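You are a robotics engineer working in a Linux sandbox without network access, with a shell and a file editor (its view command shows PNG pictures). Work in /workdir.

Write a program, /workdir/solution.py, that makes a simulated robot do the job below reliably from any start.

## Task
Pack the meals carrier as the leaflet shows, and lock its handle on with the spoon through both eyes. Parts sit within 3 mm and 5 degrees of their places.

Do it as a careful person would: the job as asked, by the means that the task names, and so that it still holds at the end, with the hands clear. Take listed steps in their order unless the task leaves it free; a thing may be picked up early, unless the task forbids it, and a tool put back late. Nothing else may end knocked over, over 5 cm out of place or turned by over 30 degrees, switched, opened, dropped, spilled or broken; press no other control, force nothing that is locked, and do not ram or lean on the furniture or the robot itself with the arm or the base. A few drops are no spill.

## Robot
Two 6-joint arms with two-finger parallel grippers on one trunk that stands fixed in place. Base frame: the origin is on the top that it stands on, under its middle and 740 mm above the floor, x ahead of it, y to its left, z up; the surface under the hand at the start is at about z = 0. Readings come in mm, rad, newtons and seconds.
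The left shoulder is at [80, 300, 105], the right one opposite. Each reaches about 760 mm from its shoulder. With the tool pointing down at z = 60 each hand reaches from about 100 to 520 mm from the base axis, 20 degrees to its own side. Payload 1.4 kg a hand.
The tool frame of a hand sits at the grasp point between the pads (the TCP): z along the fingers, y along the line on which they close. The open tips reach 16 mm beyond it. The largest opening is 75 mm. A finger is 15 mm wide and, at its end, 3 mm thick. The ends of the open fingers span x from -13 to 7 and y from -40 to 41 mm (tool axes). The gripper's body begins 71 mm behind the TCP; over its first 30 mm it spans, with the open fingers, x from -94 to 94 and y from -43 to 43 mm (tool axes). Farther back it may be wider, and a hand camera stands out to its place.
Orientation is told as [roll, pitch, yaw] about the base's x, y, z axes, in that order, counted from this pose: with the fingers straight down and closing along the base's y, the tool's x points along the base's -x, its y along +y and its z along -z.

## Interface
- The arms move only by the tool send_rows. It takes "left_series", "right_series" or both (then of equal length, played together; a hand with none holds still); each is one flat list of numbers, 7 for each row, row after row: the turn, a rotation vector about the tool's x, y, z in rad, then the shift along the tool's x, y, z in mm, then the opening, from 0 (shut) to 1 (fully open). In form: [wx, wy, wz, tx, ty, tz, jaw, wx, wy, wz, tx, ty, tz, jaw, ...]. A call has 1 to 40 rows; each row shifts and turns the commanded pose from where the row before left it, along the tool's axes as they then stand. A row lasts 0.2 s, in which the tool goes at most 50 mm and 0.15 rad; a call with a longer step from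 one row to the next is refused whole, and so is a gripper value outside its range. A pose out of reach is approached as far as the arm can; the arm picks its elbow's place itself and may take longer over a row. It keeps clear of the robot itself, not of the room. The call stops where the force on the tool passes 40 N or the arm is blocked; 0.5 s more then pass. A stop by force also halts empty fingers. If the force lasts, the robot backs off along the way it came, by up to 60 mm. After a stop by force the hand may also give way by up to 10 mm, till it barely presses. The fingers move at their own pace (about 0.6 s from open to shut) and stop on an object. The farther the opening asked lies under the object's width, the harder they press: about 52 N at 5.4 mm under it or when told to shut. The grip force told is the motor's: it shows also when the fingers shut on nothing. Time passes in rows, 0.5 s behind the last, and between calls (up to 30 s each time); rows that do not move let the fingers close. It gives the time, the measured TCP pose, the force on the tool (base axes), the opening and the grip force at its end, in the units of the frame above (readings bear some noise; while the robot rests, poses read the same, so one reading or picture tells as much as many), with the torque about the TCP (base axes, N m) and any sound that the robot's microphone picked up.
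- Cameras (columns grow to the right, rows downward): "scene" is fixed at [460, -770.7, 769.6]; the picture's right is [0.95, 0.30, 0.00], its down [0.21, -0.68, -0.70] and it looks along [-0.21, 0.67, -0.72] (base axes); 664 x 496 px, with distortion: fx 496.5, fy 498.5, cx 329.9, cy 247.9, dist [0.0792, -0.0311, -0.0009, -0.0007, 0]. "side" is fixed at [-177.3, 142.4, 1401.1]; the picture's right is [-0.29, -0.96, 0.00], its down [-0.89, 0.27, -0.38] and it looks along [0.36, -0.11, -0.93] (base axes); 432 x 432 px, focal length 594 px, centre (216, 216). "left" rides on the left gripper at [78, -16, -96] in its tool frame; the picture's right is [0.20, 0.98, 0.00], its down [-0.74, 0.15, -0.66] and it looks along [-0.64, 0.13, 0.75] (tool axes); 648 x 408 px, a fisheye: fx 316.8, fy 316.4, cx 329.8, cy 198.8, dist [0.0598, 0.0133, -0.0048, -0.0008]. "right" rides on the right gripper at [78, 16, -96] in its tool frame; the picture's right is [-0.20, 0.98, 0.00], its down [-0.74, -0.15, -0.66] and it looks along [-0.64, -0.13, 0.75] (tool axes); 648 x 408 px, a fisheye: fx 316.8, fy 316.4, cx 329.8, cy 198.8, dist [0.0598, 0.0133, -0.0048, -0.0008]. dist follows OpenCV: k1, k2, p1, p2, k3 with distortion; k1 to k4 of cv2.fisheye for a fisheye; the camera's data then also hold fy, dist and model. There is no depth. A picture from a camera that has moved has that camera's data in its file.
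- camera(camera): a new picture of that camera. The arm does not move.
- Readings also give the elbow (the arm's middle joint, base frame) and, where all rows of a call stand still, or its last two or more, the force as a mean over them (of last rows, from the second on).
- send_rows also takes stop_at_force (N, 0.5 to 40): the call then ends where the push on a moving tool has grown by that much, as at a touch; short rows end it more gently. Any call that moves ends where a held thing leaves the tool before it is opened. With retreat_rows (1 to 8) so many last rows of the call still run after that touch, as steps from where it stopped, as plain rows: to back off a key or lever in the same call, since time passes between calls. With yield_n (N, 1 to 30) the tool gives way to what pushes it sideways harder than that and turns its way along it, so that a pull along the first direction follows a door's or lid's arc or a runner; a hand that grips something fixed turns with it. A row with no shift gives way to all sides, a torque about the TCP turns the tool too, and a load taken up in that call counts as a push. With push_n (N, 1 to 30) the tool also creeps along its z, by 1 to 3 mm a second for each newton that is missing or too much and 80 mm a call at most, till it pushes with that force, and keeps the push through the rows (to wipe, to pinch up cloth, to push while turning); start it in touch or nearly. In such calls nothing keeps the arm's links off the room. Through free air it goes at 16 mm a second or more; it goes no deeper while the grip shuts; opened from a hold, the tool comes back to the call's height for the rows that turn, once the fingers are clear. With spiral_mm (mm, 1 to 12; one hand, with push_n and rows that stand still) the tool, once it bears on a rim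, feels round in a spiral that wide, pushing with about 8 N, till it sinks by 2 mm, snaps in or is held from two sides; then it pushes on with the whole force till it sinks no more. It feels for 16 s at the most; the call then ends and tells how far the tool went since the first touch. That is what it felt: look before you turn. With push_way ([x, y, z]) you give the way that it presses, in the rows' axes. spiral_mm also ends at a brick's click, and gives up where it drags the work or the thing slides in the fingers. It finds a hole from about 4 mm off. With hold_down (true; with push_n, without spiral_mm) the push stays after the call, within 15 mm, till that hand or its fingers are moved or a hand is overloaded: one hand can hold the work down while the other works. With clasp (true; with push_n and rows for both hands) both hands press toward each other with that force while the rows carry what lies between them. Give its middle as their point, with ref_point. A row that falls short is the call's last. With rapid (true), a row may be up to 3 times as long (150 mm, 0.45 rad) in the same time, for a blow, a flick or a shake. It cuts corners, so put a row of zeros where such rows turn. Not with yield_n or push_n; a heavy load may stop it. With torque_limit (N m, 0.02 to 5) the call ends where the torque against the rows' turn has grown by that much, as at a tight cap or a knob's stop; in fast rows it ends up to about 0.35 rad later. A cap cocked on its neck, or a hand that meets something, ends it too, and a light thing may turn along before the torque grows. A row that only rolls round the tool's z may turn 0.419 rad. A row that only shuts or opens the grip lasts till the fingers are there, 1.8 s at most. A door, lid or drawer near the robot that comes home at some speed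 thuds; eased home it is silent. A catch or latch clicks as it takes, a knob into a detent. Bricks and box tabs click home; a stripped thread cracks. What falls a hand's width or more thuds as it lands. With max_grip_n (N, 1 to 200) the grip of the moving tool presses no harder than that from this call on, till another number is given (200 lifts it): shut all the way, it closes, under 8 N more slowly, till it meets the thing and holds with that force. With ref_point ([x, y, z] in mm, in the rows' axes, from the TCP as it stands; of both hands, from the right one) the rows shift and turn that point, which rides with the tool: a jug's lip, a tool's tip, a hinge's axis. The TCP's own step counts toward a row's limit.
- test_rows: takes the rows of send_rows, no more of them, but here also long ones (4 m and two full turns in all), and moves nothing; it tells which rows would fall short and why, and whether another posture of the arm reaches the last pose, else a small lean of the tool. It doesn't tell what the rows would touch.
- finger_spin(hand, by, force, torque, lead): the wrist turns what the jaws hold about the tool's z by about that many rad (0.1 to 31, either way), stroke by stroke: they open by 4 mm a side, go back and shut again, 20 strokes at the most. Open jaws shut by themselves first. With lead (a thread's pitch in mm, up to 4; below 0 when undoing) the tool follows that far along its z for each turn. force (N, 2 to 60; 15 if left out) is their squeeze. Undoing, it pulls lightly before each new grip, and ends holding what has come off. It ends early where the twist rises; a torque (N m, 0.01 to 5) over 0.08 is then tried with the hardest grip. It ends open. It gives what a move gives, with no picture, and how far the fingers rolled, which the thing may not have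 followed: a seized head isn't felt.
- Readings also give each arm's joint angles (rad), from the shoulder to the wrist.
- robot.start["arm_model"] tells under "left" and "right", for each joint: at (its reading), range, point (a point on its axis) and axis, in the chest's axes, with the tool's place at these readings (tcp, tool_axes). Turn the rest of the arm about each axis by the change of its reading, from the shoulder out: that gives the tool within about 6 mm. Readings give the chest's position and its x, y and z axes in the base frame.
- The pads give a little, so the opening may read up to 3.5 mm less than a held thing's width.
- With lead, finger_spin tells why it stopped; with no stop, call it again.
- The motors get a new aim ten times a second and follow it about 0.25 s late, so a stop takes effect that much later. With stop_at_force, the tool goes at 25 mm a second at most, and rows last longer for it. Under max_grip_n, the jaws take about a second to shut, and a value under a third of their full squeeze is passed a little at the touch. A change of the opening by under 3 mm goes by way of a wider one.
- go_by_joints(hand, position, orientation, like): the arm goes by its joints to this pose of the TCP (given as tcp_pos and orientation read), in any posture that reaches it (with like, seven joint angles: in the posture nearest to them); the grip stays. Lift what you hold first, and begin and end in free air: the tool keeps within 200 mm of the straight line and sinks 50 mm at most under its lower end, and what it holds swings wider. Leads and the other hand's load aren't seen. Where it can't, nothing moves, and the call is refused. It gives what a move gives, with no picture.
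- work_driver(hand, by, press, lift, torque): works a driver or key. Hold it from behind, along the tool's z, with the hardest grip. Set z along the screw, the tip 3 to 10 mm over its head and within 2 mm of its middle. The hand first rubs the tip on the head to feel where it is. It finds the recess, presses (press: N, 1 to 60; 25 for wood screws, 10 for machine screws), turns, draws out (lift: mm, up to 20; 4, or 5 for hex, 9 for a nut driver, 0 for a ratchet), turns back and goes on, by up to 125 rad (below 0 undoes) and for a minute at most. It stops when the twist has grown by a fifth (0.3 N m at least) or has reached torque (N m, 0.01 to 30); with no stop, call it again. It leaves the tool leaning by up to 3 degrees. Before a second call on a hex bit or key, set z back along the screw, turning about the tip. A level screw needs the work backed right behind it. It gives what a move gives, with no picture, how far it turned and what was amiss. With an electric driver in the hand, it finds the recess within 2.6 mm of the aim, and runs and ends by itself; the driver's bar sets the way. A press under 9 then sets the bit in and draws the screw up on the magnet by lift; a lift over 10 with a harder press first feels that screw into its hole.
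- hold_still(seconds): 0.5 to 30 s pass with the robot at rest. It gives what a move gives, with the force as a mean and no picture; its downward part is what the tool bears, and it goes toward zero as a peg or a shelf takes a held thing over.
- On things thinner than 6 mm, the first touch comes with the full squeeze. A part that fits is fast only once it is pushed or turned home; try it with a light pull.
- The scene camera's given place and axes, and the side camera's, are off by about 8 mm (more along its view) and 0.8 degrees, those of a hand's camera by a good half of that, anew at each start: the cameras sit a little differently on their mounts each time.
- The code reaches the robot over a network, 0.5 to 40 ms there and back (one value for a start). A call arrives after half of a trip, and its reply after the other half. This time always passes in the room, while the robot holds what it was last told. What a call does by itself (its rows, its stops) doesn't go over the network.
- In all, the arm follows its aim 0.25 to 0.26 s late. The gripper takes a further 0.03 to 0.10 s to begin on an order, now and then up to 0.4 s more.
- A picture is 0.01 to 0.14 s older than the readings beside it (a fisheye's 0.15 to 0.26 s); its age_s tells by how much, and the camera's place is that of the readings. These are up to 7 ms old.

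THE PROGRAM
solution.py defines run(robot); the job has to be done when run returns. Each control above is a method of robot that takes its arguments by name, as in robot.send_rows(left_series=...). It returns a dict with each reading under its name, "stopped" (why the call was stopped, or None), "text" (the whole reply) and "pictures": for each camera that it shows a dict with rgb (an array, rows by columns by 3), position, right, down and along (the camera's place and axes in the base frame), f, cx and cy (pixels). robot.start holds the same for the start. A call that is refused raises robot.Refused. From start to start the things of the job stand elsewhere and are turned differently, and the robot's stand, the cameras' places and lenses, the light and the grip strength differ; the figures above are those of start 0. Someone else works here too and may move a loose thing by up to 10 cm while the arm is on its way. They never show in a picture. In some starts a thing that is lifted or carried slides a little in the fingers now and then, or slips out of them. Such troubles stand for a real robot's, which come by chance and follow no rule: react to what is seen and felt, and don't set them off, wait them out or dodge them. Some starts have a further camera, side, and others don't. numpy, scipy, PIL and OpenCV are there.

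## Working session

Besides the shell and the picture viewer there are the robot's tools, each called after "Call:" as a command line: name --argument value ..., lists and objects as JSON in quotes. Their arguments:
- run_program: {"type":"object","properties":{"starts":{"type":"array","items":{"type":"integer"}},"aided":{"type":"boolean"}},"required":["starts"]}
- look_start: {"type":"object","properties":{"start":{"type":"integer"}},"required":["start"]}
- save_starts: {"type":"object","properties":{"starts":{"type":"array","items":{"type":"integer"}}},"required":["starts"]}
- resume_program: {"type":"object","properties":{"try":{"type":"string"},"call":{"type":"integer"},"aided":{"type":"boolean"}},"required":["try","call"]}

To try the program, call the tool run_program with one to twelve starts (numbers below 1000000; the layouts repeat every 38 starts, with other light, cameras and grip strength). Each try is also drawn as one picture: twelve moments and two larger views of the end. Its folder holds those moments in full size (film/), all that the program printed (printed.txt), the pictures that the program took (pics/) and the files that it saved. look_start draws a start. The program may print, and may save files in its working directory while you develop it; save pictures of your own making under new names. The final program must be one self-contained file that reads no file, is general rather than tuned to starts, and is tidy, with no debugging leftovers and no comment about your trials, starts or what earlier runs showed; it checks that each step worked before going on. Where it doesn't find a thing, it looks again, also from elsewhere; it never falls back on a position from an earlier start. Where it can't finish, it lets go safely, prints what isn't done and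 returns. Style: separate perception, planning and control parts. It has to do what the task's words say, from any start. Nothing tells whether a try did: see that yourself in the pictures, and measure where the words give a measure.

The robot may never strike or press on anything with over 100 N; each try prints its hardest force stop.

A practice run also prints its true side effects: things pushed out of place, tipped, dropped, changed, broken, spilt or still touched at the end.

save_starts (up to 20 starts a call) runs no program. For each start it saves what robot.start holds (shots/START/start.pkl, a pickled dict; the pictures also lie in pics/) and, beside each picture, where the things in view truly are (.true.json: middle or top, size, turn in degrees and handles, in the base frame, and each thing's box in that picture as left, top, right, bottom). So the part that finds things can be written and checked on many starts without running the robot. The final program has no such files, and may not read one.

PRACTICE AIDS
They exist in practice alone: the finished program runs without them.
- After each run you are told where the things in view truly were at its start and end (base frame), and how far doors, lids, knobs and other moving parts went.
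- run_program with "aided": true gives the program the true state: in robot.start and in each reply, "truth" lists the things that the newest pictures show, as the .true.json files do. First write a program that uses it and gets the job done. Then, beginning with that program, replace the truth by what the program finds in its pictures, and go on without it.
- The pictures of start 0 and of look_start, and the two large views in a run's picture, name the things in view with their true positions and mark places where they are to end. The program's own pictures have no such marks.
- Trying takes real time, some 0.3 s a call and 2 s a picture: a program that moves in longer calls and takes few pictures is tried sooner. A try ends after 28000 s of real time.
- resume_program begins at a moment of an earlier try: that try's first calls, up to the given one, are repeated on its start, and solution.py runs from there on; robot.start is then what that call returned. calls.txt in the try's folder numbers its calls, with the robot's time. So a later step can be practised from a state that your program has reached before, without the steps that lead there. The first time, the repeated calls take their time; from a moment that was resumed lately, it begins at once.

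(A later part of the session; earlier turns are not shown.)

```bash
cd /workdir && cat src/30_pictures.py src/40_belief.py src/42_sight.py
```

```text
# =============================================================================
# Perception: pictures and the fit of a shape to their edges
# =============================================================================

EDGE_BINS = 12
GLOW = 0.7  # pixels by which a bright face overlaps a black one


class Picture:
    """One camera image, with its lens and its edge maps."""

    def __init__(self, data):
        self.rgb = np.ascontiguousarray(data["rgb"])
        self.height, self.width = self.rgb.shape[:2]
        self.focal = np.array([data["f"], data.get("fy", data["f"])])
        self.centre = np.array([data["cx"], data["cy"]]) - 0.5
        self.dist = data.get("dist")
        self.fisheye = data.get("model") == "fisheye"
        axes = np.array([data["right"], data["down"], data["along"]], float).T
        left, _, right = np.linalg.svd(axes)
        self.told_pose = pose(left @ right, data["position"])
        mix = np.array([[0.33, 0.34, 0.33], [-1.0, 1.3, -0.3], [0.4, 0.3, -0.7]], np.float32)
        self.tones = cv2.transform(self.rgb.astype(np.float32), mix)
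        self._distances = None

    def project(self, points):
        """Pixels of points given in the camera's axes."""
        xy, z = points[..., :2], points[..., 2:]
        if self.fisheye:
            r = np.maximum(np.linalg.norm(xy, axis=-1, keepdims=True), 1e-9)
            angle = np.minimum(np.arctan2(r, z), 1.7)
            a, (k1, k2, k3, k4) = angle**2, self.dist[:4]
            xy = xy / r * angle * (1 + a * (k1 + a * (k2 + a * (k3 + a * k4))))
        else:
            xy = np.clip(xy / np.maximum(z, 1.0), -1.2, 1.2)
            if self.dist is not None:
                k1, k2, p1, p2, k3 = self.dist
                x, y = xy[..., 0], xy[..., 1]
                a = x * x + y * y
                k = 1 + a * (k1 + a * (k2 + a * k3))
                xy = np.stack([x * k + 2 * p1 * x * y + p2 * (a + 2 * x * x),
                               y * k + 2 * p2 * x * y + p1 * (a + 2 * y * y)], -1)
        return xy * self.focal + self.centre

    def contains(self, pixels, border=4):
        u, v = pixels[..., 0], pixels[..., 1]
        return (u > border) & (u < self.width - 1 - border) & (v > border) & (v < self.height - 1 - border)

    def sample(self, image, pixels):
        return cv2.remap(image, pixels.astype(np.float32), None, cv2.INTER_LINEAR,
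                         borderMode=cv2.BORDER_REPLICATE)

    @property
    def distances(self):
        """For each edge direction, the distance of every pixel to the nearest such edge."""
        if self._distances is None:
            smooth = cv2.GaussianBlur(self.tones, (0, 0), 1.0)
            gain = 100 / (cv2.GaussianBlur(self.tones[..., 0], (0, 0), 3) + 25)
            gx, gy = cv2.Sobel(smooth, -1, 1, 0), cv2.Sobel(smooth, -1, 0, 1)
            xx, yy, xy = (gx * gx).sum(2), (gy * gy).sum(2), (gx * gy).sum(2)
            angle, size = 0.5 * np.arctan2(2 * xy, xx - yy), np.sqrt(xx + yy) * gain
            edges = cv2.Canny((size * np.cos(angle)).astype(np.int16), (size * np.sin(angle)).astype(np.int16),
                              18, 34, L2gradient=True) > 0
            self._distances = np.array([
                cv2.distanceTransform(
                    (~(edges & (np.abs(wrap(angle - k * np.pi / EDGE_BINS, np.pi)) < 0.33))).astype(np.uint8),
                    cv2.DIST_L2, 3)
                for k in range(EDGE_BINS)])
        return self._distances

    def edge_distance(self, pixels, normals):
        bins = np.rint(np.arctan2(normals[..., 1], normals[..., 0]) / np.pi * EDGE_BINS).astype(int) % EDGE_BINS
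        u = np.clip(pixels[..., 0] + 0.5, 0, self.width - 1).astype(int)
        v = np.clip(pixels[..., 1] + 0.5, 0, self.height - 1).astype(int)
        return np.where(self.contains(pixels, 0), self.distances[bins, v, u], 99.0)

    def edges_across(self, pixels, normals, spread):
        """Offset along each normal of the most likely edge, its strength and its signed contrast."""
        offsets = np.arange(-7, 7.01, 0.5)
        along = normals[:, ::-1] * (1, -1)
        grid = pixels[:, None] + offsets[:, None] * normals[:, None]
        profile = sum(self.sample(self.tones, grid + k * along[:, None]) for k in (-2, -1, 0, 1, 2)) / 5
        level = profile[..., 0]
        slope = np.linalg.norm(profile[:, 2:] - profile[:, :-2], axis=2)
        slope = (slope[:, :-2] + 2 * slope[:, 1:-1] + slope[:, 2:]) / 4
        before, here, after = slope[:, :-2], slope[:, 1:-1], slope[:, 2:]
        peak = (here > before) & (here >= after)
        place = offsets[3:-3] + 0.25 * (after - before) / np.maximum(2 * here - before - after, 1e-6) * peak
        strength = here * 100 / (level.mean(1, keepdims=True) + 25)
        merit = np.where(peak, np.log(np.clip(strength - 2.0, 1e-3, 25)) - 0.5 * (place / spread) ** 2, -1e9)
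        rows, best = np.arange(len(pixels)), merit.argmax(1)
        low, high = level[rows, best + 1], level[rows, best + 5]
        return place[rows, best], strength[rows, best] * peak[rows, best], (high - low) / (high + low + 10)


class Outline:
    """A shape's edge points as one picture shows them, with their change under a twist of the shape."""

    def __init__(self, picture, seen_pose, points, tangents):
        R, inside = seen_pose[:3, :3], apply(seen_pose, points)
        self.pixels = picture.project(inside)
        by_shift = np.stack([picture.project(inside + 0.01 * R[:, k]) - self.pixels for k in range(3)], -1) * 100
        self.flow = np.concatenate([by_shift, np.cross(points[:, None], by_shift)], -1)
        self.normals = unit(np.einsum("nij,nj->ni", by_shift, tangents))[:, ::-1] * (1, -1)
        self.across = np.einsum("ni,nij->nj", self.normals, self.flow)


class Fit:
    """A shape matched to a picture's edges, starting from a Gaussian belief about its pose."""

    def __init__(self, picture, expected, covariance, visible_edges, rng):
        self.picture, self.expected, self.visible_edges = picture, expected, visible_edges
        values, vectors = np.linalg.eigh(covariance)
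        self.root = vectors * np.sqrt(np.maximum(values, 1e-14))
        self.support, self.merit, self.count = 0.0, -np.inf, 0
        self.points, self.tangents = visible_edges(expected)
        if len(self.points) >= 16:
            for start in self._coarse_starts(rng):
                self._refine(start)

    def _pose_at(self, z):
        return self.expected @ exp_twist(self.root @ z)

    def _coarse_starts(self, rng):
        """Promising poses, in units of the belief's spread, by an annealed random search."""
        stride = max(1, len(self.points) // 90)
        points, tangents = self.points[::stride], self.tangents[::stride]

        def search(mean, root, count):
            outline = Outline(self.picture, self._pose_at(mean), points, tangents)
            flow = outline.flow @ self.root
            reach = np.sqrt(np.mean(np.sum((flow @ root) ** 2, axis=(1, 2))))
            steps = rng.standard_normal((count, 6)) @ root.T
            pixels = outline.pixels + (steps @ flow.reshape(-1, 6).T).reshape(count, -1, 2)
            distance = self.picture.edge_distance(pixels, outline.normals)
            score = np.maximum(0, 1 - distance / np.clip(0.4 * reach, 2.5, 9)).mean(1)
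            return mean + steps[np.argsort(0.004 * np.sum((mean + steps) ** 2, 1) - score)], flow, reach

        starts = [np.zeros(6)]
        if search(starts[0], np.eye(6), 1)[2] < 1.2:
            return starts
        ranked, flow, reach = search(starts[0], 1.3 * np.eye(6), 3000)
        for _ in range(3):
            mean, root = ranked[0], 0.45 * np.eye(6)
            apart = np.linalg.norm((ranked - mean) @ flow.reshape(-1, 6).T, axis=1) / np.sqrt(len(flow))
            ranked = ranked[apart > 0.4 * reach]
            for _ in range(5):
                elite, _, left = search(mean, root, 300)
                mean = elite[:12].mean(0)
                root = np.linalg.cholesky(np.cov(elite[:24].T) + 0.12 * root @ root.T)
                if left < 2.0:
                    break
            starts.append(mean)
        return starts

    def _refine(self, z):
        """Robust Gauss-Newton steps; the result is kept if it is the best so far."""
        points, tangents = self.visible_edges(self._pose_at(z)) if z.any() else (self.points, self.tangents)
        if len(points) < 16:
            return
        glow = GLOW
        share = min(1.0, 30 / len(points)) / 0.35**2
        for spread in (2.0, 1.5, 1.1, 0.9, 0.8, 0.7):
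            outline = Outline(self.picture, self._pose_at(z), points, tangents)
            offset, strength, contrast = self.picture.edges_across(outline.pixels, outline.normals, spread)
            trust = np.clip((strength - 2.0) / 5.0, 0, 1)
            weight = share * trust * np.maximum(0, 1 - ((offset + glow * contrast) / (2 * spread)) ** 2) ** 2
            # Bright faces look a little larger than they are: that glow is a seventh unknown.
            J = np.c_[outline.across @ self.root, -contrast]
            target = offset + J[:, :6] @ z
            prior = np.diag([1, 1, 1, 1, 1, 1, 6.0])
            solution = np.linalg.solve(J.T * weight @ J + prior, J.T * weight @ target + prior[6] * GLOW)
            z, glow = solution[:6], solution[6]
        residual = target - J @ solution
        hits = np.clip(strength - 2.0, 0, 1.5) / 1.5 * np.exp(-0.5 * (residual / 0.7) ** 2)
        support = hits.sum() / max(len(points), 0.8 * len(self.points))
        merit = support - 0.004 * z @ z
        if merit > self.merit:
            J = np.c_[outline.across, -contrast]
            A, b = J.T * weight @ J, J.T * weight @ target
            A[6, 6] += prior[6, 6]
            b[6] += prior[6, 6] * GLOW
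            self.information = A[:6, :6] - np.outer(A[:6, 6], A[6, :6]) / A[6, 6]
            self.pull = b[:6] - A[:6, 6] * b[6] / A[6, 6]
            self.support, self.merit, self.count = support, merit, len(points)
            self.surprise, self.pose = np.linalg.norm(z), self._pose_at(z)
            self.dbg = (points, outline, offset, residual, weight / share, contrast, glow, hits)  # DEV


# =============================================================================
# Perception: one Kalman filter over the arms' errors, the cameras and the parts
# =============================================================================

LINK_MASSES = ((0.15, (0, 0, 0)), (1.47, (0, 0, 130)), (0.98, (-54, 0, 121)),
               (0.47, (0, 0, 60)), (0.40, (0, 0, 36)), (0.70, (0, 0, 80)))
# A joint is off its reading by an offset, by flex and play under its load, and by slack that comes and goes.
ERROR_MEAN = 1e-3 * np.array([[0] * 6, [0, 0.45, 0.45, 3, 3, 3], [0, 0, 0, 1.8, 1.8, 0], [0] * 6]).ravel()
SLACK = 1e-3 * np.array([1, 1.2, 1.2, 2.5, 2.5, 2.5])
ERROR_SPREAD = np.r_[1e-3 * np.array([6, 6, 12, 45, 45, 45, 0, 0.5, 0.5, 3, 3, 0, 0, 1, 1, 1.5, 1.5, 0]), SLACK]
MOUNT_SPREAD = (2.7, 2.7, 4.8, 0.005, 0.005, 0.005)
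FIT_NOISE = np.diag(np.square([0.15, 0.15, 0.2, 0.002, 0.002, 0.001]))


def on_table(shift_spread, turn_spread=0.0):
    """The spread of something that can only slide and turn on its support."""
    return shift_spread, shift_spread, 0.0, 0.0, 0.0, turn_spread


def error_terms(hand, q):
    """The matrix that turns an arm's error parameters into joint angles."""
    links, twists, torque = link_poses(hand, q), joint_twists(hand, q), np.zeros(6)
    for k, (mass, centre) in enumerate(LINK_MASSES):
        weight = -9.81 * mass * UP
        torque[:k + 1] += (np.r_[weight, np.cross(apply(links[k], centre), weight)] @ twists)[:k + 1] / 1000
    return np.hstack([np.eye(6), np.diag(torque), np.diag(np.tanh(torque / 0.05)), np.eye(6)])


class Belief:
    """A tree of uncertain poses with their joint covariance. The root, None, is the table."""

    def __init__(self, readings):
        self.parent, self.local, self.slot = {}, {}, {}
        self.covariance = np.zeros((0, 0))
        self.errors = {hand: ERROR_MEAN.copy() for hand in HANDS}
        self.joints = {hand: q for hand, (q, _) in readings.items()}
        self.gap, self.terms = {}, {}
        self.lane = (-425, 425)  # walls and other people's work may lie beyond these y
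        for hand in HANDS:
            self._add_arm(hand)
        self.track(readings)

    def _add_arm(self, hand):
        base = hand + " base"
        self.put(base, pose(), np.zeros(6))
        self.parent[hand] = base
        self._reset(hand, ERROR_SPREAD)
        self.put(hand + " camera", camera_mount(hand), MOUNT_SPREAD, hand)
        # The arm was zeroed in the middle of its work space: there the offsets hardly displace the tool.
        middle = np.array([400, 300 * SIDE[hand], 110.0])
        twists = joint_twists(hand, solve_joints(hand, pose(FINGERS_DOWN, middle)))
        self.loosen(base, (3, 3, 3, 0.005, 0.005, 0.005))
        rows = np.zeros((6, len(self.covariance)))
        rows[:, self.slot[base]] = adjoint(pose(p=middle))
        rows[:3, self.slot[hand][:6]] = -(adjoint(pose(p=-middle)) @ twists)[:3]
        self._substitute(self.slot[base], rows)

    def _reset(self, name, spread):
        if name not in self.slot:
            self.slot[name] = len(self.covariance) + np.arange(len(spread))
            self.covariance = np.pad(self.covariance, (0, len(spread)))
        self.covariance[self.slot[name]] = self.covariance[:, self.slot[name]] = 0
        self.loosen(name, spread)

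    def _substitute(self, slot, rows):
        change = np.eye(len(self.covariance))
        change[slot] = rows
        self.covariance = change @ self.covariance @ change.T

    def put(self, name, local, spread, parent=None):
        """Forget what was known of a thing and believe it here, in its parent's axes."""
        self.parent[name], self.local[name] = parent, local
        self._reset(name, spread)

    def forget(self, name):
        self.parent.pop(name, None)

    def loosen(self, name, spread, about=None):
        """Admit that a thing may have moved, turning about its origin or another of its points."""
        noise = np.diag(np.square(spread))
        if about is not None:
            noise = adjoint(pose(p=about)) @ noise @ adjoint(pose(p=about)).T
        self.covariance[np.ix_(self.slot[name], self.slot[name])] += noise

    def attach(self, name, parent):
        """From now on the thing moves with another parent."""
        self.local[name], rows = self.relation(parent, name)
        self.parent[name] = parent
        self._substitute(self.slot[name], rows)

    def track(self, readings):
        """Take new joint and jaw readings; motion renews the joints' slack."""
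        for hand, (q, gap) in readings.items():
            moved = np.abs(q - self.joints[hand])
            kept, slack = np.exp(-moved / 0.15 - moved.max() / 0.6), self.slot[hand][-6:]
            self.errors[hand][-6:] *= kept
            self.covariance[slack] *= kept[:, None]
            self.covariance[:, slack] *= kept
            self.covariance[slack, slack] += (1 - kept**2) * SLACK**2
            self.joints[hand], self.gap[hand], self.terms[hand] = q, gap, error_terms(hand, q)

    def widen_lane(self):
        """The work place reaches about an arm's length to each side of the parts' middle."""
        ys = np.array([self.pose(name)[1, 3] for name in ("frame",) + PACKING_ORDER])
        self.lane = (min(self.lane[0], ys.mean() - 560, ys.min() - 80), max(self.lane[1], ys.mean() + 540, ys.max() + 80))

    def imagine(self, **joints):
        """A copy to plan with, in which the named arms have other postures."""
        other = copy.copy(self)
        other.parent, other.local, other.gap = dict(self.parent), dict(self.local), dict(self.gap)
        other.joints = {**self.joints, **joints}
        return other

    @property
    def readings(self):
        return {hand: (self.joints[hand], self.gap[hand]) for hand in HANDS}

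    @property
    def things(self):
        return [name for name in SHAPES if name in self.parent]

    def held_by(self, hand):
        return next((name for name in self.things if self.parent[name] == hand), None)

    def bias(self, hand):
        return self.terms[hand] @ self.errors[hand]

    def links(self, hand, q):
        """True poses of the links and the tool when the joints read q."""
        return [self.local[hand + " base"] @ T for T in link_poses(hand, q + self.bias(hand))]

    def joints_for(self, hand, tool):
        """The joint readings at which the tool truly has this pose, or None."""
        q = solve_joints(hand, inverse(self.local[hand + " base"]) @ tool)
        return None if q is None else q - self.bias(hand)

    def pose(self, name):
        if name is None:
            return pose()
        if name in HANDS:
            return self.links(name, self.joints[name])[-1]
        return self.pose(self.parent[name]) @ self.local[name]

    def _jacobian(self, name):
        J = np.zeros((6, len(self.covariance)))
        while name is not None:
            if name in HANDS:
                twists = joint_twists(name, self.joints[name] + self.bias(name))
                J[:, self.slot[name]] = adjoint(self.local[name + " base"]) @ twists @ self.terms[name]
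            else:
                J[:, self.slot[name]] = adjoint(self.pose(name))
            name = self.parent[name]
        return J

    def relation(self, viewer, name):
        """A thing's pose in the viewer's axes, and how the state's errors twist it in its own."""
        T = self.pose(name)
        return inverse(self.pose(viewer)) @ T, adjoint(inverse(T)) @ (self._jacobian(name) - self._jacobian(viewer))

    def absorb(self, H, information, pull, noise=FIT_NOISE):
        """Update by evidence about the twist H x, given in information form."""
        cross = self.covariance @ H.T
        gain = cross @ np.linalg.inv(np.eye(6) + information @ (H @ cross + noise))
        step = gain @ pull
        self.covariance -= gain @ information @ cross.T
        self.covariance = (self.covariance + self.covariance.T) / 2
        for name, slot in self.slot.items():
            if name in HANDS:
                self.errors[name] += step[slot]
            else:
                self.local[name] = self.local[name] @ exp_twist(step[slot])


# =============================================================================
# Perception: what a hand camera's picture adds to the belief
# =============================================================================

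View = namedtuple("View", "hand picture readings")
GOOD_SUPPORT = 0.5
RNG = np.random.default_rng(0)


def in_view(belief, hand, picture, points, but=None):
    """Which points, given in a hand camera's axes, its picture shows; the thing named hides none."""
    camera = belief.pose(hand + " camera")
    world, eye = apply(camera, points), camera[:3, 3]
    shown = picture.contains(picture.project(points)) & (points[:, 2] > 10) & ~MAST.hides(world, eye)
    for arm in HANDS:
        links = belief.links(arm, belief.joints[arm])
        to_tool = inverse(links[-1])
        shown &= ~gripper_hides(apply(to_tool, world), apply(to_tool, eye), belief.gap[arm])
        shown &= ~balls_hide(link_balls(links), world, eye)
        if arm != hand:
            shown &= ~balls_hide(palm_balls(arm, links[-1]), world, eye)
    for name in belief.things:
        if name != but:
            to_thing = inverse(belief.pose(name))
            shown[shown] = ~SHAPES[name].hides(apply(to_thing, world[shown]), apply(to_thing, eye))
    return shown


def visible_edges(belief, hand, picture, name, seen_pose):
    shape = SHAPES[name]
    shown = in_view(belief, hand, picture, apply(seen_pose, shape.points), name)
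    shown &= ~shape.hides(shape.points, inverse(seen_pose)[:3, 3])
    return shape.points[shown], shape.tangents[shown]


def match(belief, view, name):
    """Fit a thing to a picture within the belief's spread."""
    expected, H = belief.relation(view.hand + " camera", name)
    fit = Fit(view.picture, expected, H @ belief.covariance @ H.T + FIT_NOISE,
              lambda seen_pose: visible_edges(belief, view.hand, view.picture, name, seen_pose), RNG)
    return fit, H


def admit_disturbance(belief, name):
    """Allow for a slide in the fingers, or a nudge of something that stands."""
    if belief.parent[name] in HANDS:
        belief.loosen(name, (3, 3, 3, 0.08, 0.08, 0.05), about=inverse(belief.local[name])[:3, 3])
    else:
        belief.loosen(name, on_table(7, 0.12 if SHAPES[name].symmetry else 0))


def observe(belief, view, name):
    """Update the belief by a thing's edges: True if seen, False if missing, None if out of view."""
    fit, H = match(belief, view, name)
    if len(fit.points) < 24:
        return None
    if fit.support < 0.88:
        doubt = copy.deepcopy(belief)
        admit_disturbance(doubt, name)
        wider, _ = match(doubt, view, name)
        if wider.support > max(fit.support + 0.1, GOOD_SUPPORT):
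            admit_disturbance(belief, name)
            fit = wider
    DEV.fit(belief, view, name, fit)  # DEV
    if fit.support < GOOD_SUPPORT:
        return False
    belief.absorb(H, fit.information, fit.pull)
    return True


def observe_fingers(belief, view):
    """The wide open fingers show how the camera sits on its hand."""
    expected, H = belief.relation(view.hand + " camera", view.hand)
    noise = np.diag(np.square([0.4, 0.2, 0.4, 0.002, 0.002, 0.002]))
    fit = Fit(view.picture, expected, H @ belief.covariance @ H.T + noise, lambda _: finger_edges(), RNG)
    if fit.support > 0.7:
        belief.absorb(H, fit.information, fit.pull, noise)
```

```bash
cd /workdir && cat src/50_planner.py src/52_grasps.py src/60_control.py
```

```text
# =============================================================================
# Planning: free space and paths
# =============================================================================

HOME = np.array([0, -0.3, 1.3, 1.3, np.pi / 2, 0])
TRAVEL_MARGIN = 18.0
LEAST_JOINT_MARGIN = 0.05


class Setback(Exception):
    """A step did not work out."""


def ball_gaps(these, those):
    """For each of these balls, the gap to the nearest of those."""
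    return (cdist(these[:, :3], those[:, :3]) - those[:, 3]).min(1) - these[:, 3]


class Space:
    """The room that one arm, with what it holds, has to move in."""

    def __init__(self, belief, hand):
        self.belief, self.hand, self.load = belief, hand, belief.held_by(hand)
        things = [(name, SHAPES[name], belief.pose(name)) for name in belief.things if name != self.load]
        things.append(("mast", MAST, pose()))
        self.obstacles = [(name, shape, inverse(T)) for name, shape, T in things]
        self.footprints = np.array([(*T[:2, 3], shape.radius) for _, shape, T in things])
        self.others = np.vstack(self.balls(belief.joints[OTHER[hand]], OTHER[hand]))

    def balls(self, q, hand):
        links = self.belief.links(hand, q)
        return finger_balls(links[-1], self.belief.gap[hand]), palm_balls(hand, links[-1]), link_balls(links)

    def keep_off(self, postures):
        """Also stay clear of the other arm in these postures, and of its load."""
        other, load = OTHER[self.hand], self.belief.held_by(OTHER[self.hand])
        for q in postures:
            self.others = np.vstack([self.others, *self.balls(q, other), self._load_balls(q, other, load)])

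    def _load_balls(self, q, hand, load):
        if load is None:
            return np.zeros((0, 4))
        points = SHAPES[load].points[::2]
        balls = np.c_[points, np.full(len(points), 3.0)]
        return moved_balls(self.belief.links(hand, q)[-1] @ self.belief.local[load], np.vstack([balls, (0, 0, 3, 3)]))

    def clearance(self, q, touching=None):
        """The least gap in a posture. At close work the load is left out, and the fingers may touch what is named."""
        fingers, palm, links = self.balls(q, self.hand)
        load = self._load_balls(q, self.hand, self.load if touching is None else None)
        hand = np.vstack([fingers, palm, load])
        balls = np.vstack([hand, links[4:]])
        x, y, z, radius = balls.T
        gaps = [(z - radius).min() + 12, (y - radius).min() - self.belief.lane[0], self.belief.lane[1] - (y + radius).max(),
                740 - (x + radius).max(), ball_gaps(balls, self.others).min() - 15,
                ball_gaps(hand, links[:12]).min() - 5]
        near = cdist(self.footprints[:, :2], balls[:, :2]) - radius < self.footprints[:, 2:] + 35
        for k in np.flatnonzero(near.any(1)):
            name, shape, to_shape = self.obstacles[k]
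            near[k, :len(fingers)] &= name not in (touching or ())
            gaps.append((shape.distance(apply(to_shape, balls[near[k], :3])) - radius[near[k]]).min(initial=99))
        return min(gaps)

    def levelled(self, q):
        """The nearest posture in which the load is upright."""
        if self.load is None:
            return q
        hold = self.belief.local[self.load]
        T = self.belief.links(self.hand, q)[-1] @ hold
        upright = rot(unit(np.cross(T[:3, 2], UP)) * tilt_of(T)) @ T[:3, :3]
        return self.belief.joints_for(self.hand, pose(upright, T[:3, 3]) @ inverse(hold))

    def _stretch(self, a, b, free):
        postures = []
        for t in np.linspace(0, 1, int(np.max(np.abs(b - a) / (0.04, 0.04, 0.05, 0.08, 0.08, 0.1))) + 2)[1:]:
            postures.append(self.levelled(a + t * (b - a)))
            if not free(postures[-1]):
                return None
        return postures

    def path(self, goal):
        """Closely spaced postures from the present one to the goal, by two random trees if need be."""
        start = self.belief.joints[self.hand]
        ends = [(q, self.clearance(q), joint_margin(q)) for q in (start, goal)]

        def free(q):
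            if joint_margin(q) < min(0.03, ends[0][2] - 0.005):
                return False
            margin = min(gap - 1.5 + 40 * np.abs(q - end).max() for end, gap, _ in ends)
            return self.clearance(q) > min(margin, TRAVEL_MARGIN)

        trees = ([[start]], [[goal]])
        corners = [start, goal] if self._stretch(start, goal, free) else None
        for count in range(600):
            if corners:
                return self._shortened(corners, free)
            via = self._via(start, goal, min(1.0, 0.15 + count / 80))
            if free(via):
                reached = []
                for tree in trees:
                    nearest = min(tree, key=lambda branch: np.abs(branch[-1] - via) @ (3, 3, 3, 1, 1, 1))
                    for branch in (tree[0],) if nearest is tree[0] else (tree[0], nearest):
                        if self._stretch(branch[-1], via, free):
                            tree.append(branch + [via])
                            reached.append(branch)
                            break
                if len(reached) == 2:
                    corners = reached[0] + [via] + reached[1][::-1]
        raise Setback(f"no free path for the {self.hand} arm")

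    def _via(self, start, goal, spread):
        """A random posture between two others, mostly higher than they are."""
        q = start + RNG.uniform(0.5 - spread / 2, 0.5 + spread / 2) * (goal - start)
        q = q + spread * RNG.normal(size=6) * (0.35, 0.3, 0.3, 0.2, 0.2, 0.7)
        if self.load is None:
            q[1:5] += RNG.uniform(0, spread) * (HOME - q)[1:5]
            return q
        q = self.belief.joints_for(self.hand, shift(z=RNG.uniform(0, 150 * spread)) @ self.belief.links(self.hand, q)[-1])
        return None if q is None else self.levelled(q)

    def _shortened(self, corners, free):
        postures, k = [], 0
        while k < len(corners) - 1:
            for far in range(len(corners) - 1, k, -1):
                stretch = self._stretch(corners[k], corners[far], free if far > k + 1 else lambda q: q is not None)
                if stretch:
                    break
            else:
                raise Setback(f"no free path for the {self.hand} arm")
            postures, k = postures + stretch, far
        return postures[:-1] + [corners[-1]]

    def way_cost(self, tools, touching, worst=np.inf):
        """How awkward it is to go straight through these tool poses; infinite if it can't be done."""
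        between = (T for a, b in zip(tools, tools[1:]) for T in straight(a, b, 26)[:-1])
        cramp = tight = 0.0
        for batch in (tools, between):
            postures = []
            for tool in batch:
                q = self.belief.joints_for(self.hand, tool)
                if joint_margin(q) < LEAST_JOINT_MARGIN:
                    return np.inf
                cramp = max(cramp, 2 * max(0, 1 - joint_margin(q) / 0.2) + 0.2 * q[5] ** 2 + 4 * max(0, q[1] - 0.6))
                postures.append(q)
            for q in postures[::-1]:
                gap = self.clearance(q, touching) if cramp + tight < worst else 0
                if gap < 3:
                    return np.inf
                tight = max(tight, 4 * max(0, 1 - gap / 22) ** 2)
        return cramp + tight

    def best_way(self, ways, grip, touching):
        """Of several ways for a part, each a list of its poses, the least awkward one and its cost."""
        best, least = None, np.inf
        for extra, way in ways:
            cost = extra + self.way_cost([T @ grip for T in way], touching, least - extra)
            if cost < least:
                best, least = way, cost
        return best, least


def viewpoint(space, picture, name, point, elevation=(0.35, 1.2), unlike=()):
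    """A free posture from which a hand's camera sees a thing well around a point, and from a new side."""
    belief, hand = space.belief, space.hand
    best, most, tried = None, 0.0, 0
    for _ in range(8000):
        back = rot_z(RNG.uniform(0, 2 * np.pi)) @ rot_y(-RNG.uniform(*elevation))
        eye = point + back[:, 0] * RNG.uniform(150, 300)
        axes = back @ rot_y(-np.pi / 2) @ rot_z(RNG.uniform(0, 2 * np.pi))
        camera = pose(axes @ rot_y(RNG.uniform(-0.6, 0.6)) @ rot_x(-RNG.uniform(0.1, 0.35)), eye)
        q = belief.joints_for(hand, camera @ inverse(belief.local[hand + " camera"]))
        if joint_margin(q) < 0.1 or abs(q[4] - np.pi / 2) > 1.1 or space.clearance(q) < TRAVEL_MARGIN + 4:
            continue
        thing = belief.pose(name)
        points, _ = visible_edges(belief.imagine(**{hand: q}), hand, picture, name, inverse(camera) @ thing)
        merit = np.sum(np.linalg.norm(apply(thing, points) - point, axis=1) < 80) / np.linalg.norm(eye - point)
        for other in unlike:
            merit *= 0.3 + np.linalg.norm(np.cross(unit(other - point), back[:, 0]))
        merit /= 1 + 0.15 * np.abs(q - belief.joints[hand]).max()
        if merit > most:
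            best, most = q, merit
        tried += 1
        if tried == 50:
            break
    if best is None:
        raise Setback(f"the {hand} camera can't get a view of the {name}")
    return best
# =============================================================================
# Planning: how each part is gripped, and its way into the frame
# =============================================================================

# grip: the tool's pose in the part's axes; width: of what the pads hold; opening: while they come down on it.
Grasp = namedtuple("Grasp", "grip width opening cost")
Transfer = namedtuple("Transfer", "hand grasp pick cost")
PAD_MIDDLE = np.array([-3.0, 0.0, 6.0])
CARRY_HEIGHT = 78.0
SEAT_HEIGHT = {"rice tin": 4.0, "dal tin": 45.5, "curry tin": 87.0, "empty tin": 128.5, "cup": 132.5,
               "lid": 171.0, "handle": 195.0, "spoon": (EYE_BOTTOM + EYE_TOP - SPOON_BOTTOM - SPOON_TOP) / 2}
SPOON_SEAT = 20.0  # how far the spoon's middle stays from the carrier's axis


def grip_pose(x, y, tip_height, heading, lean, bank):
    """A tool pose that leans forward along its heading and banks to its side."""
    upright = rot_y(-lean) @ FINGERS_DOWN
    height = tip_height + 16 * np.cos(lean) + 7 * abs(np.sin(lean)) + (upright @ PAD_MIDDLE)[2]
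    return pose(rot_z(heading) @ rot_x(bank) @ upright, (x, y, height)) @ shift(*-PAD_MIDDLE)


def grasp_family(spots, width, opening, leans=range(4, 53, 8), banks=(0,), lean_cost=4.0, bank_cost=1.0):
    angles = np.radians(list(itertools.product(leans, banks)))
    family = [Grasp(grip_pose(*spot, lean, bank), width, opening, lean_cost * (lean - 0.33) ** 2 + bank_cost * bank**2)
              for spot in spots for lean, bank in angles]
    return sorted(family, key=lambda grasp: grasp.cost)


# Tins are pinched at the rim, the frame at an upright, the lid at its knob, the spoon at its bowl.
GRASPS = {
    **dict.fromkeys(TINS, grasp_family([(0, y, 28, 0) for y in (50.8, -50.8)], 3, 30)),
    "frame": grasp_family([(58.6, 0, 186, side * np.pi / 2) for side in (1, -1)], 3, 34,
                          leans=range(-50, 81, 10), lean_cost=0.5),
    "cup": grasp_family([(0, 0, 11, 0)], 47.6, 70),
    "lid": grasp_family([(0, 0, 10, 0)], 36, 60),
    "handle": grasp_family([(0, 0, 39, np.pi / 2)], 16, 44, banks=range(-36, 37, 12)),
    "spoon": grasp_family([(SPOON_BOWL, 0, 14, np.pi)], 29, 52, banks=range(-14, 15, 7), bank_cost=12),
}


def turns(name):
    """The turns about its axis that leave a part as it is."""
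    return [pose(rot_z(a)) for a in np.arange(0, 2 * np.pi - 0.01, SHAPES[name].symmetry or np.radians(10))]


def table_ways(name, place):
    """Ways straight down to a place on the table."""
    heights = ((0, CARRY_HEIGHT), (0.7, 48)) if name == "frame" else ((0, CARRY_HEIGHT),)
    options = [(0, turn) for turn in turns(name)]
    if name == "spoon":
        options += [(4 * abs(askew), pose(rot_z(askew), (SPOON_BOWL, 0, 0)) @ shift(-SPOON_BOWL))
                    for askew in (-0.12, 0.12, -0.24, 0.24, -0.36, 0.36)]
    return [(cost + extra, [shift(z=height) @ place @ turn, place @ turn])
            for cost, turn in options for extra, height in heights]


def seat_ways(name, frame, grip):
    """Ways to a part's seat: the spoon along the eyes, tins from the side between the uprights, the rest from above."""
    seat = SEAT_HEIGHT[name]
    if name == "spoon":
        start = STRAP_OUTSIDE + 20 - SPOON_TIP
        return [(0, [frame @ turn @ shift(x, 0, seat) for x in (start, SPOON_SEAT)]) for turn in turns("frame")]
    ways = []
    for turn in turns(name):
        stops = [(0, 0, STRAP_TOP + 16), (0, 0, seat)]
        if name in TINS:
            height = max(seat + 26, CARRY_HEIGHT)
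            stops = [(0, 100 * np.sign((turn @ grip)[1, 3]), height), (0, 0, height), (0, 0, seat)]
        ways.append((0, [frame @ shift(*stop) @ turn for stop in stops]))
    return ways


def delivery_cost(belief, hand, name, grasp, ways):
    scene = belief.imagine(**{OTHER[hand]: HOME})
    scene.parent[name], scene.local[name], scene.gap[hand] = hand, inverse(grasp.grip), grasp.width + 8
    return Space(scene, hand).best_way(ways, grasp.grip, ["empty tin"] if name == "cup" else [])[1]


def plan_transfer(belief, name, place=None):
    """The hand, grasp and pick-up that best bring a part to a place on the table, or else to its seat."""
    best, least = None, np.inf
    for hand, grasp in itertools.product(HANDS, GRASPS[name]):
        if grasp.cost >= least:
            continue
        scene = belief.imagine(**{OTHER[hand]: HOME})
        scene.gap[hand] = grasp.opening
        pick, cost = Space(scene, hand).best_way(table_ways(name, belief.pose(name)), grasp.grip, [name])
        if cost + grasp.cost < least:
            ways = seat_ways(name, belief.pose("frame"), grasp.grip) if place is None else table_ways(name, place)
            cost += grasp.cost + delivery_cost(belief, hand, name, grasp, ways)
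            if cost < least:
                best, least = Transfer(hand, grasp, pick, cost), cost
    return best


def free_places(belief, name, xs, ys):
    """Places on the table where a part has room, with the gap to its nearest neighbour."""
    places = np.array(list(itertools.product(xs, ys, [0.0])))
    gaps = [np.linalg.norm((places - base)[:, :2], axis=1) - 70 for base in (0, *map(arm_base, HANDS))]
    for other in belief.things:
        if other != name:
            to_other = inverse(belief.pose(other))
            gaps += [SHAPES[other].distance(apply(to_other, places + height * UP)) for height in (3, 25)]
    return [(place, gap) for place, gap in zip(places, np.min(gaps, axis=0) - SHAPES[name].radius) if gap > 14]


def closing_cost(belief, frame):
    """How awkward it is to fit the handle and the spoon on a frame that stands like this."""
    scene, total = belief.imagine(), 0.0
    scene.parent["frame"], scene.local["frame"] = None, frame
    for name in PACKING_ORDER:
        scene.forget(name)
    for name, hand in (("spoon", "right"), ("handle", "left")):
        least = np.inf
        for grasp in GRASPS[name]:
            if grasp.cost < least and total < np.inf:
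                ways = seat_ways(name, frame, grasp.grip)
                least = min(least, grasp.cost + delivery_cost(scene, hand, name, grasp, ways))
        total += least
    return total


def packing_costs(belief, frame):
    """How awkward each step is with the frame standing like this."""
    scene, costs = belief.imagine(), []
    scene.parent["frame"], scene.local["frame"] = None, frame
    for name in PACKING_ORDER:
        transfer = plan_transfer(scene, name)
        costs.append(transfer.cost if transfer else 10.0)
        scene.parent[name], scene.local[name] = "frame", shift(z=SEAT_HEIGHT[name])
    return np.array(costs)


def plan_frame_site(belief):
    """Where the frame should stand, and how turned, so that the hands can do every step."""
    sites = []
    for place, gap in free_places(belief, "frame", range(180, 481, 15), range(-200, 301, 15)):
        reach = place - arm_base("right")
        frames = [pose(rot_z(np.arctan2(reach[1], reach[0]) + turn), place) for turn in (-0.15, 0.1, 0.35, 0.7)]
        cost, frame = min(((closing_cost(belief, frame), frame) for frame in frames), key=lambda site: site[0])
        if cost < np.inf:
            sites.append((cost + 2 * max(0, 1 - gap / 60), frame))
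    sites.sort(key=lambda site: site[0])
    best, least = None, np.inf
    for _ in range(5):
        if sites:
            rank, frame = sites[0]
            sites = [site for site in sites if gap_between(site[1], frame)[0] > 35]
            transfer = plan_transfer(belief, "frame", frame)
            if transfer:
                costs = np.r_[transfer.cost, packing_costs(belief, frame)]
                DEV.site(rank, frame, transfer, costs)  # DEV
                if rank + np.linalg.norm(costs) < least:
                    best, least = frame, rank + np.linalg.norm(costs)
    return best
# =============================================================================
# Control: one arm
# =============================================================================

FAST, STEADY, GENTLE = 45.0, 18.0, 4.0  # mm a row
ROWS_PER_CALL = 40
STIFFNESS = 1000.0 * np.array([80, 80, 80, 10, 10, 10])  # N mm / rad
WEIGHT = {"frame": 2.3, "rice tin": 3.1, "dal tin": 3.1, "curry tin": 3.1, "empty tin": 1.6,
          "cup": 0.5, "lid": 0.9, "handle": 0.8, "spoon": 0.3}  # N


def read_arms(reply):
    """Joint angles and jaw opening of both arms. The angles are taken from the tool's pose, which reads finer."""
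    readings = {}
    for hand in HANDS:
        R = Rotation.from_euler("xyz", reply[hand + "_orientation"]).as_matrix() @ FINGERS_DOWN
        q = solve_joints(hand, pose(R, reply[hand + "_tcp_pos"]))
        if q is None:
            q = np.delete(reply[hand + "_joint angles"], 2)
        readings[hand] = q, reply[hand + "_finger_gap"]
    return readings


class Arm:
    """Sends an arm along postures and keeps the belief up with its readings."""

    def __init__(self, robot, belief, hand):
        self.robot, self.belief, self.hand = robot, belief, hand
        self.posture = self.aim = belief.joints[hand]  # as last wanted, and as commanded for that
        self.aim_known = False
        self.trim = np.zeros(6)  # what is commanded on top of a posture, against friction
        self.bearing = False  # whether the part in the fingers hangs on the arm
        self.opening = FULL_GAP

    @property
    def tool(self):
        return self.belief.pose(self.hand)

    def _take(self, reply):
        self.belief.track(read_arms(reply))
        DEV.reply(self, reply)  # DEV
        trouble = reply["stopped"] or next((key for key in reply if "out of reach" in key), None)
        if trouble:
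            self.posture = self.aim = self.belief.joints[self.hand]
            self.aim_known, self.trim = False, np.zeros(6)
            raise Setback(f"the {self.hand} arm stopped: {trouble}")

    def _send(self, aims, **options):
        for first in range(0, len(aims), ROWS_PER_CALL):
            series = []
            for aim in aims[first:first + ROWS_PER_CALL]:
                step = inverse(tool_pose(self.hand, self.aim)) @ tool_pose(self.hand, aim)
                series += [*Rotation.from_matrix(step[:3, :3]).as_rotvec(), *step[:3, 3], self.opening / FULL_GAP]
                self.aim = aim
            self._take(self.robot.send_rows(**{self.hand + "_series": [float(v) for v in series]}, **options))

    def anchor(self):
        """Rows are relative: set the commanded pose outright if a stop has left it unknown."""
        if not self.aim_known:
            T = tool_pose(self.hand, self.aim)
            angles = Rotation.from_matrix(T[:3, :3] @ FINGERS_DOWN).as_euler("xyz")
            try:
                self._take(self.robot.go_by_joints(hand=self.hand, position=T[:3, 3].tolist(), orientation=angles.tolist(),
                                                   like=np.insert(self.aim, 2, 0).tolist()))
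            except self.robot.Refused:
                return
            self.aim_known = True
            self.rest(2)

    def rest(self, rows):
        self._send([self.aim] * rows)

    def _sag(self, q):
        """How far the soft joints give under the load."""
        load = self.belief.held_by(self.hand)
        if not (load and self.bearing):
            return np.zeros(6)
        centre, weight = apply(tool_pose(self.hand, q) @ self.belief.local[load], (0, 0, 20)), -WEIGHT[load] * UP
        return np.r_[weight, np.cross(centre, weight)] @ joint_twists(self.hand, q) / STIFFNESS

    def follow(self, postures, pace=FAST, rest=2):
        """Go through closely spaced postures, easing in and out."""
        aims = np.array([self.aim] + [q + self.trim - self._sag(q) for q in postures])
        self.posture = postures[-1]
        tools = [tool_pose(self.hand, aim) for aim in aims]
        steps = np.array([gap_between(a, b) for a, b in zip(tools, tools[1:])])
        progress = np.r_[0, np.cumsum((steps / (pace, pace * 0.003)).max(1) + 1e-9)]
        for count in itertools.count(1):
            speeds = np.minimum(1, np.minimum(np.arange(count) + 1, count - np.arange(count)) / 3)
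            if speeds.sum() >= progress[-1]:
                break
        marks = np.cumsum(speeds) / speeds.sum() * progress[-1]
        rows = np.array([np.interp(marks, progress, joint) for joint in aims.T]).T
        self._send(list(rows) + [aims[-1]] * rest)

    def _posture(self, tool):
        q = self.belief.joints_for(self.hand, tool)
        if joint_margin(q) < 0:
            raise Setback(f"the {self.hand} arm can't reach that far")
        return q

    def glide(self, tools, pace=STEADY, rest=2):
        """Go straight through true tool poses."""
        tools = [self.belief.links(self.hand, self.posture)[-1]] + list(tools)
        self.follow([self._posture(T) for a, b in zip(tools, tools[1:]) for T in straight(a, b, 6)], pace, rest)

    def settle(self, tool, point=(0, 0, 0), tolerance=0.5):
        """Trim the command until a point that rides with the tool is where it should be. For free air only."""
        wanted = self._posture(tool)
        for _ in range(7):
            miss = np.linalg.norm(apply(self.tool, point) - apply(tool, point))
            DEV.settle(self, wanted, miss)  # DEV
            if miss < tolerance and gap_between(self.tool, tool)[1] < 0.015:
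                break
            self.trim = np.clip(self.trim + self.posture - self.belief.joints[self.hand], -0.05, 0.05)
            self.follow([wanted], STEADY, rest=1)

    def set_opening(self, gap, **options):
        self.opening = float(np.clip(gap, 0, FULL_GAP))
        self._send([self.aim] * 3, **options)
        return self.belief.gap[self.hand]
```

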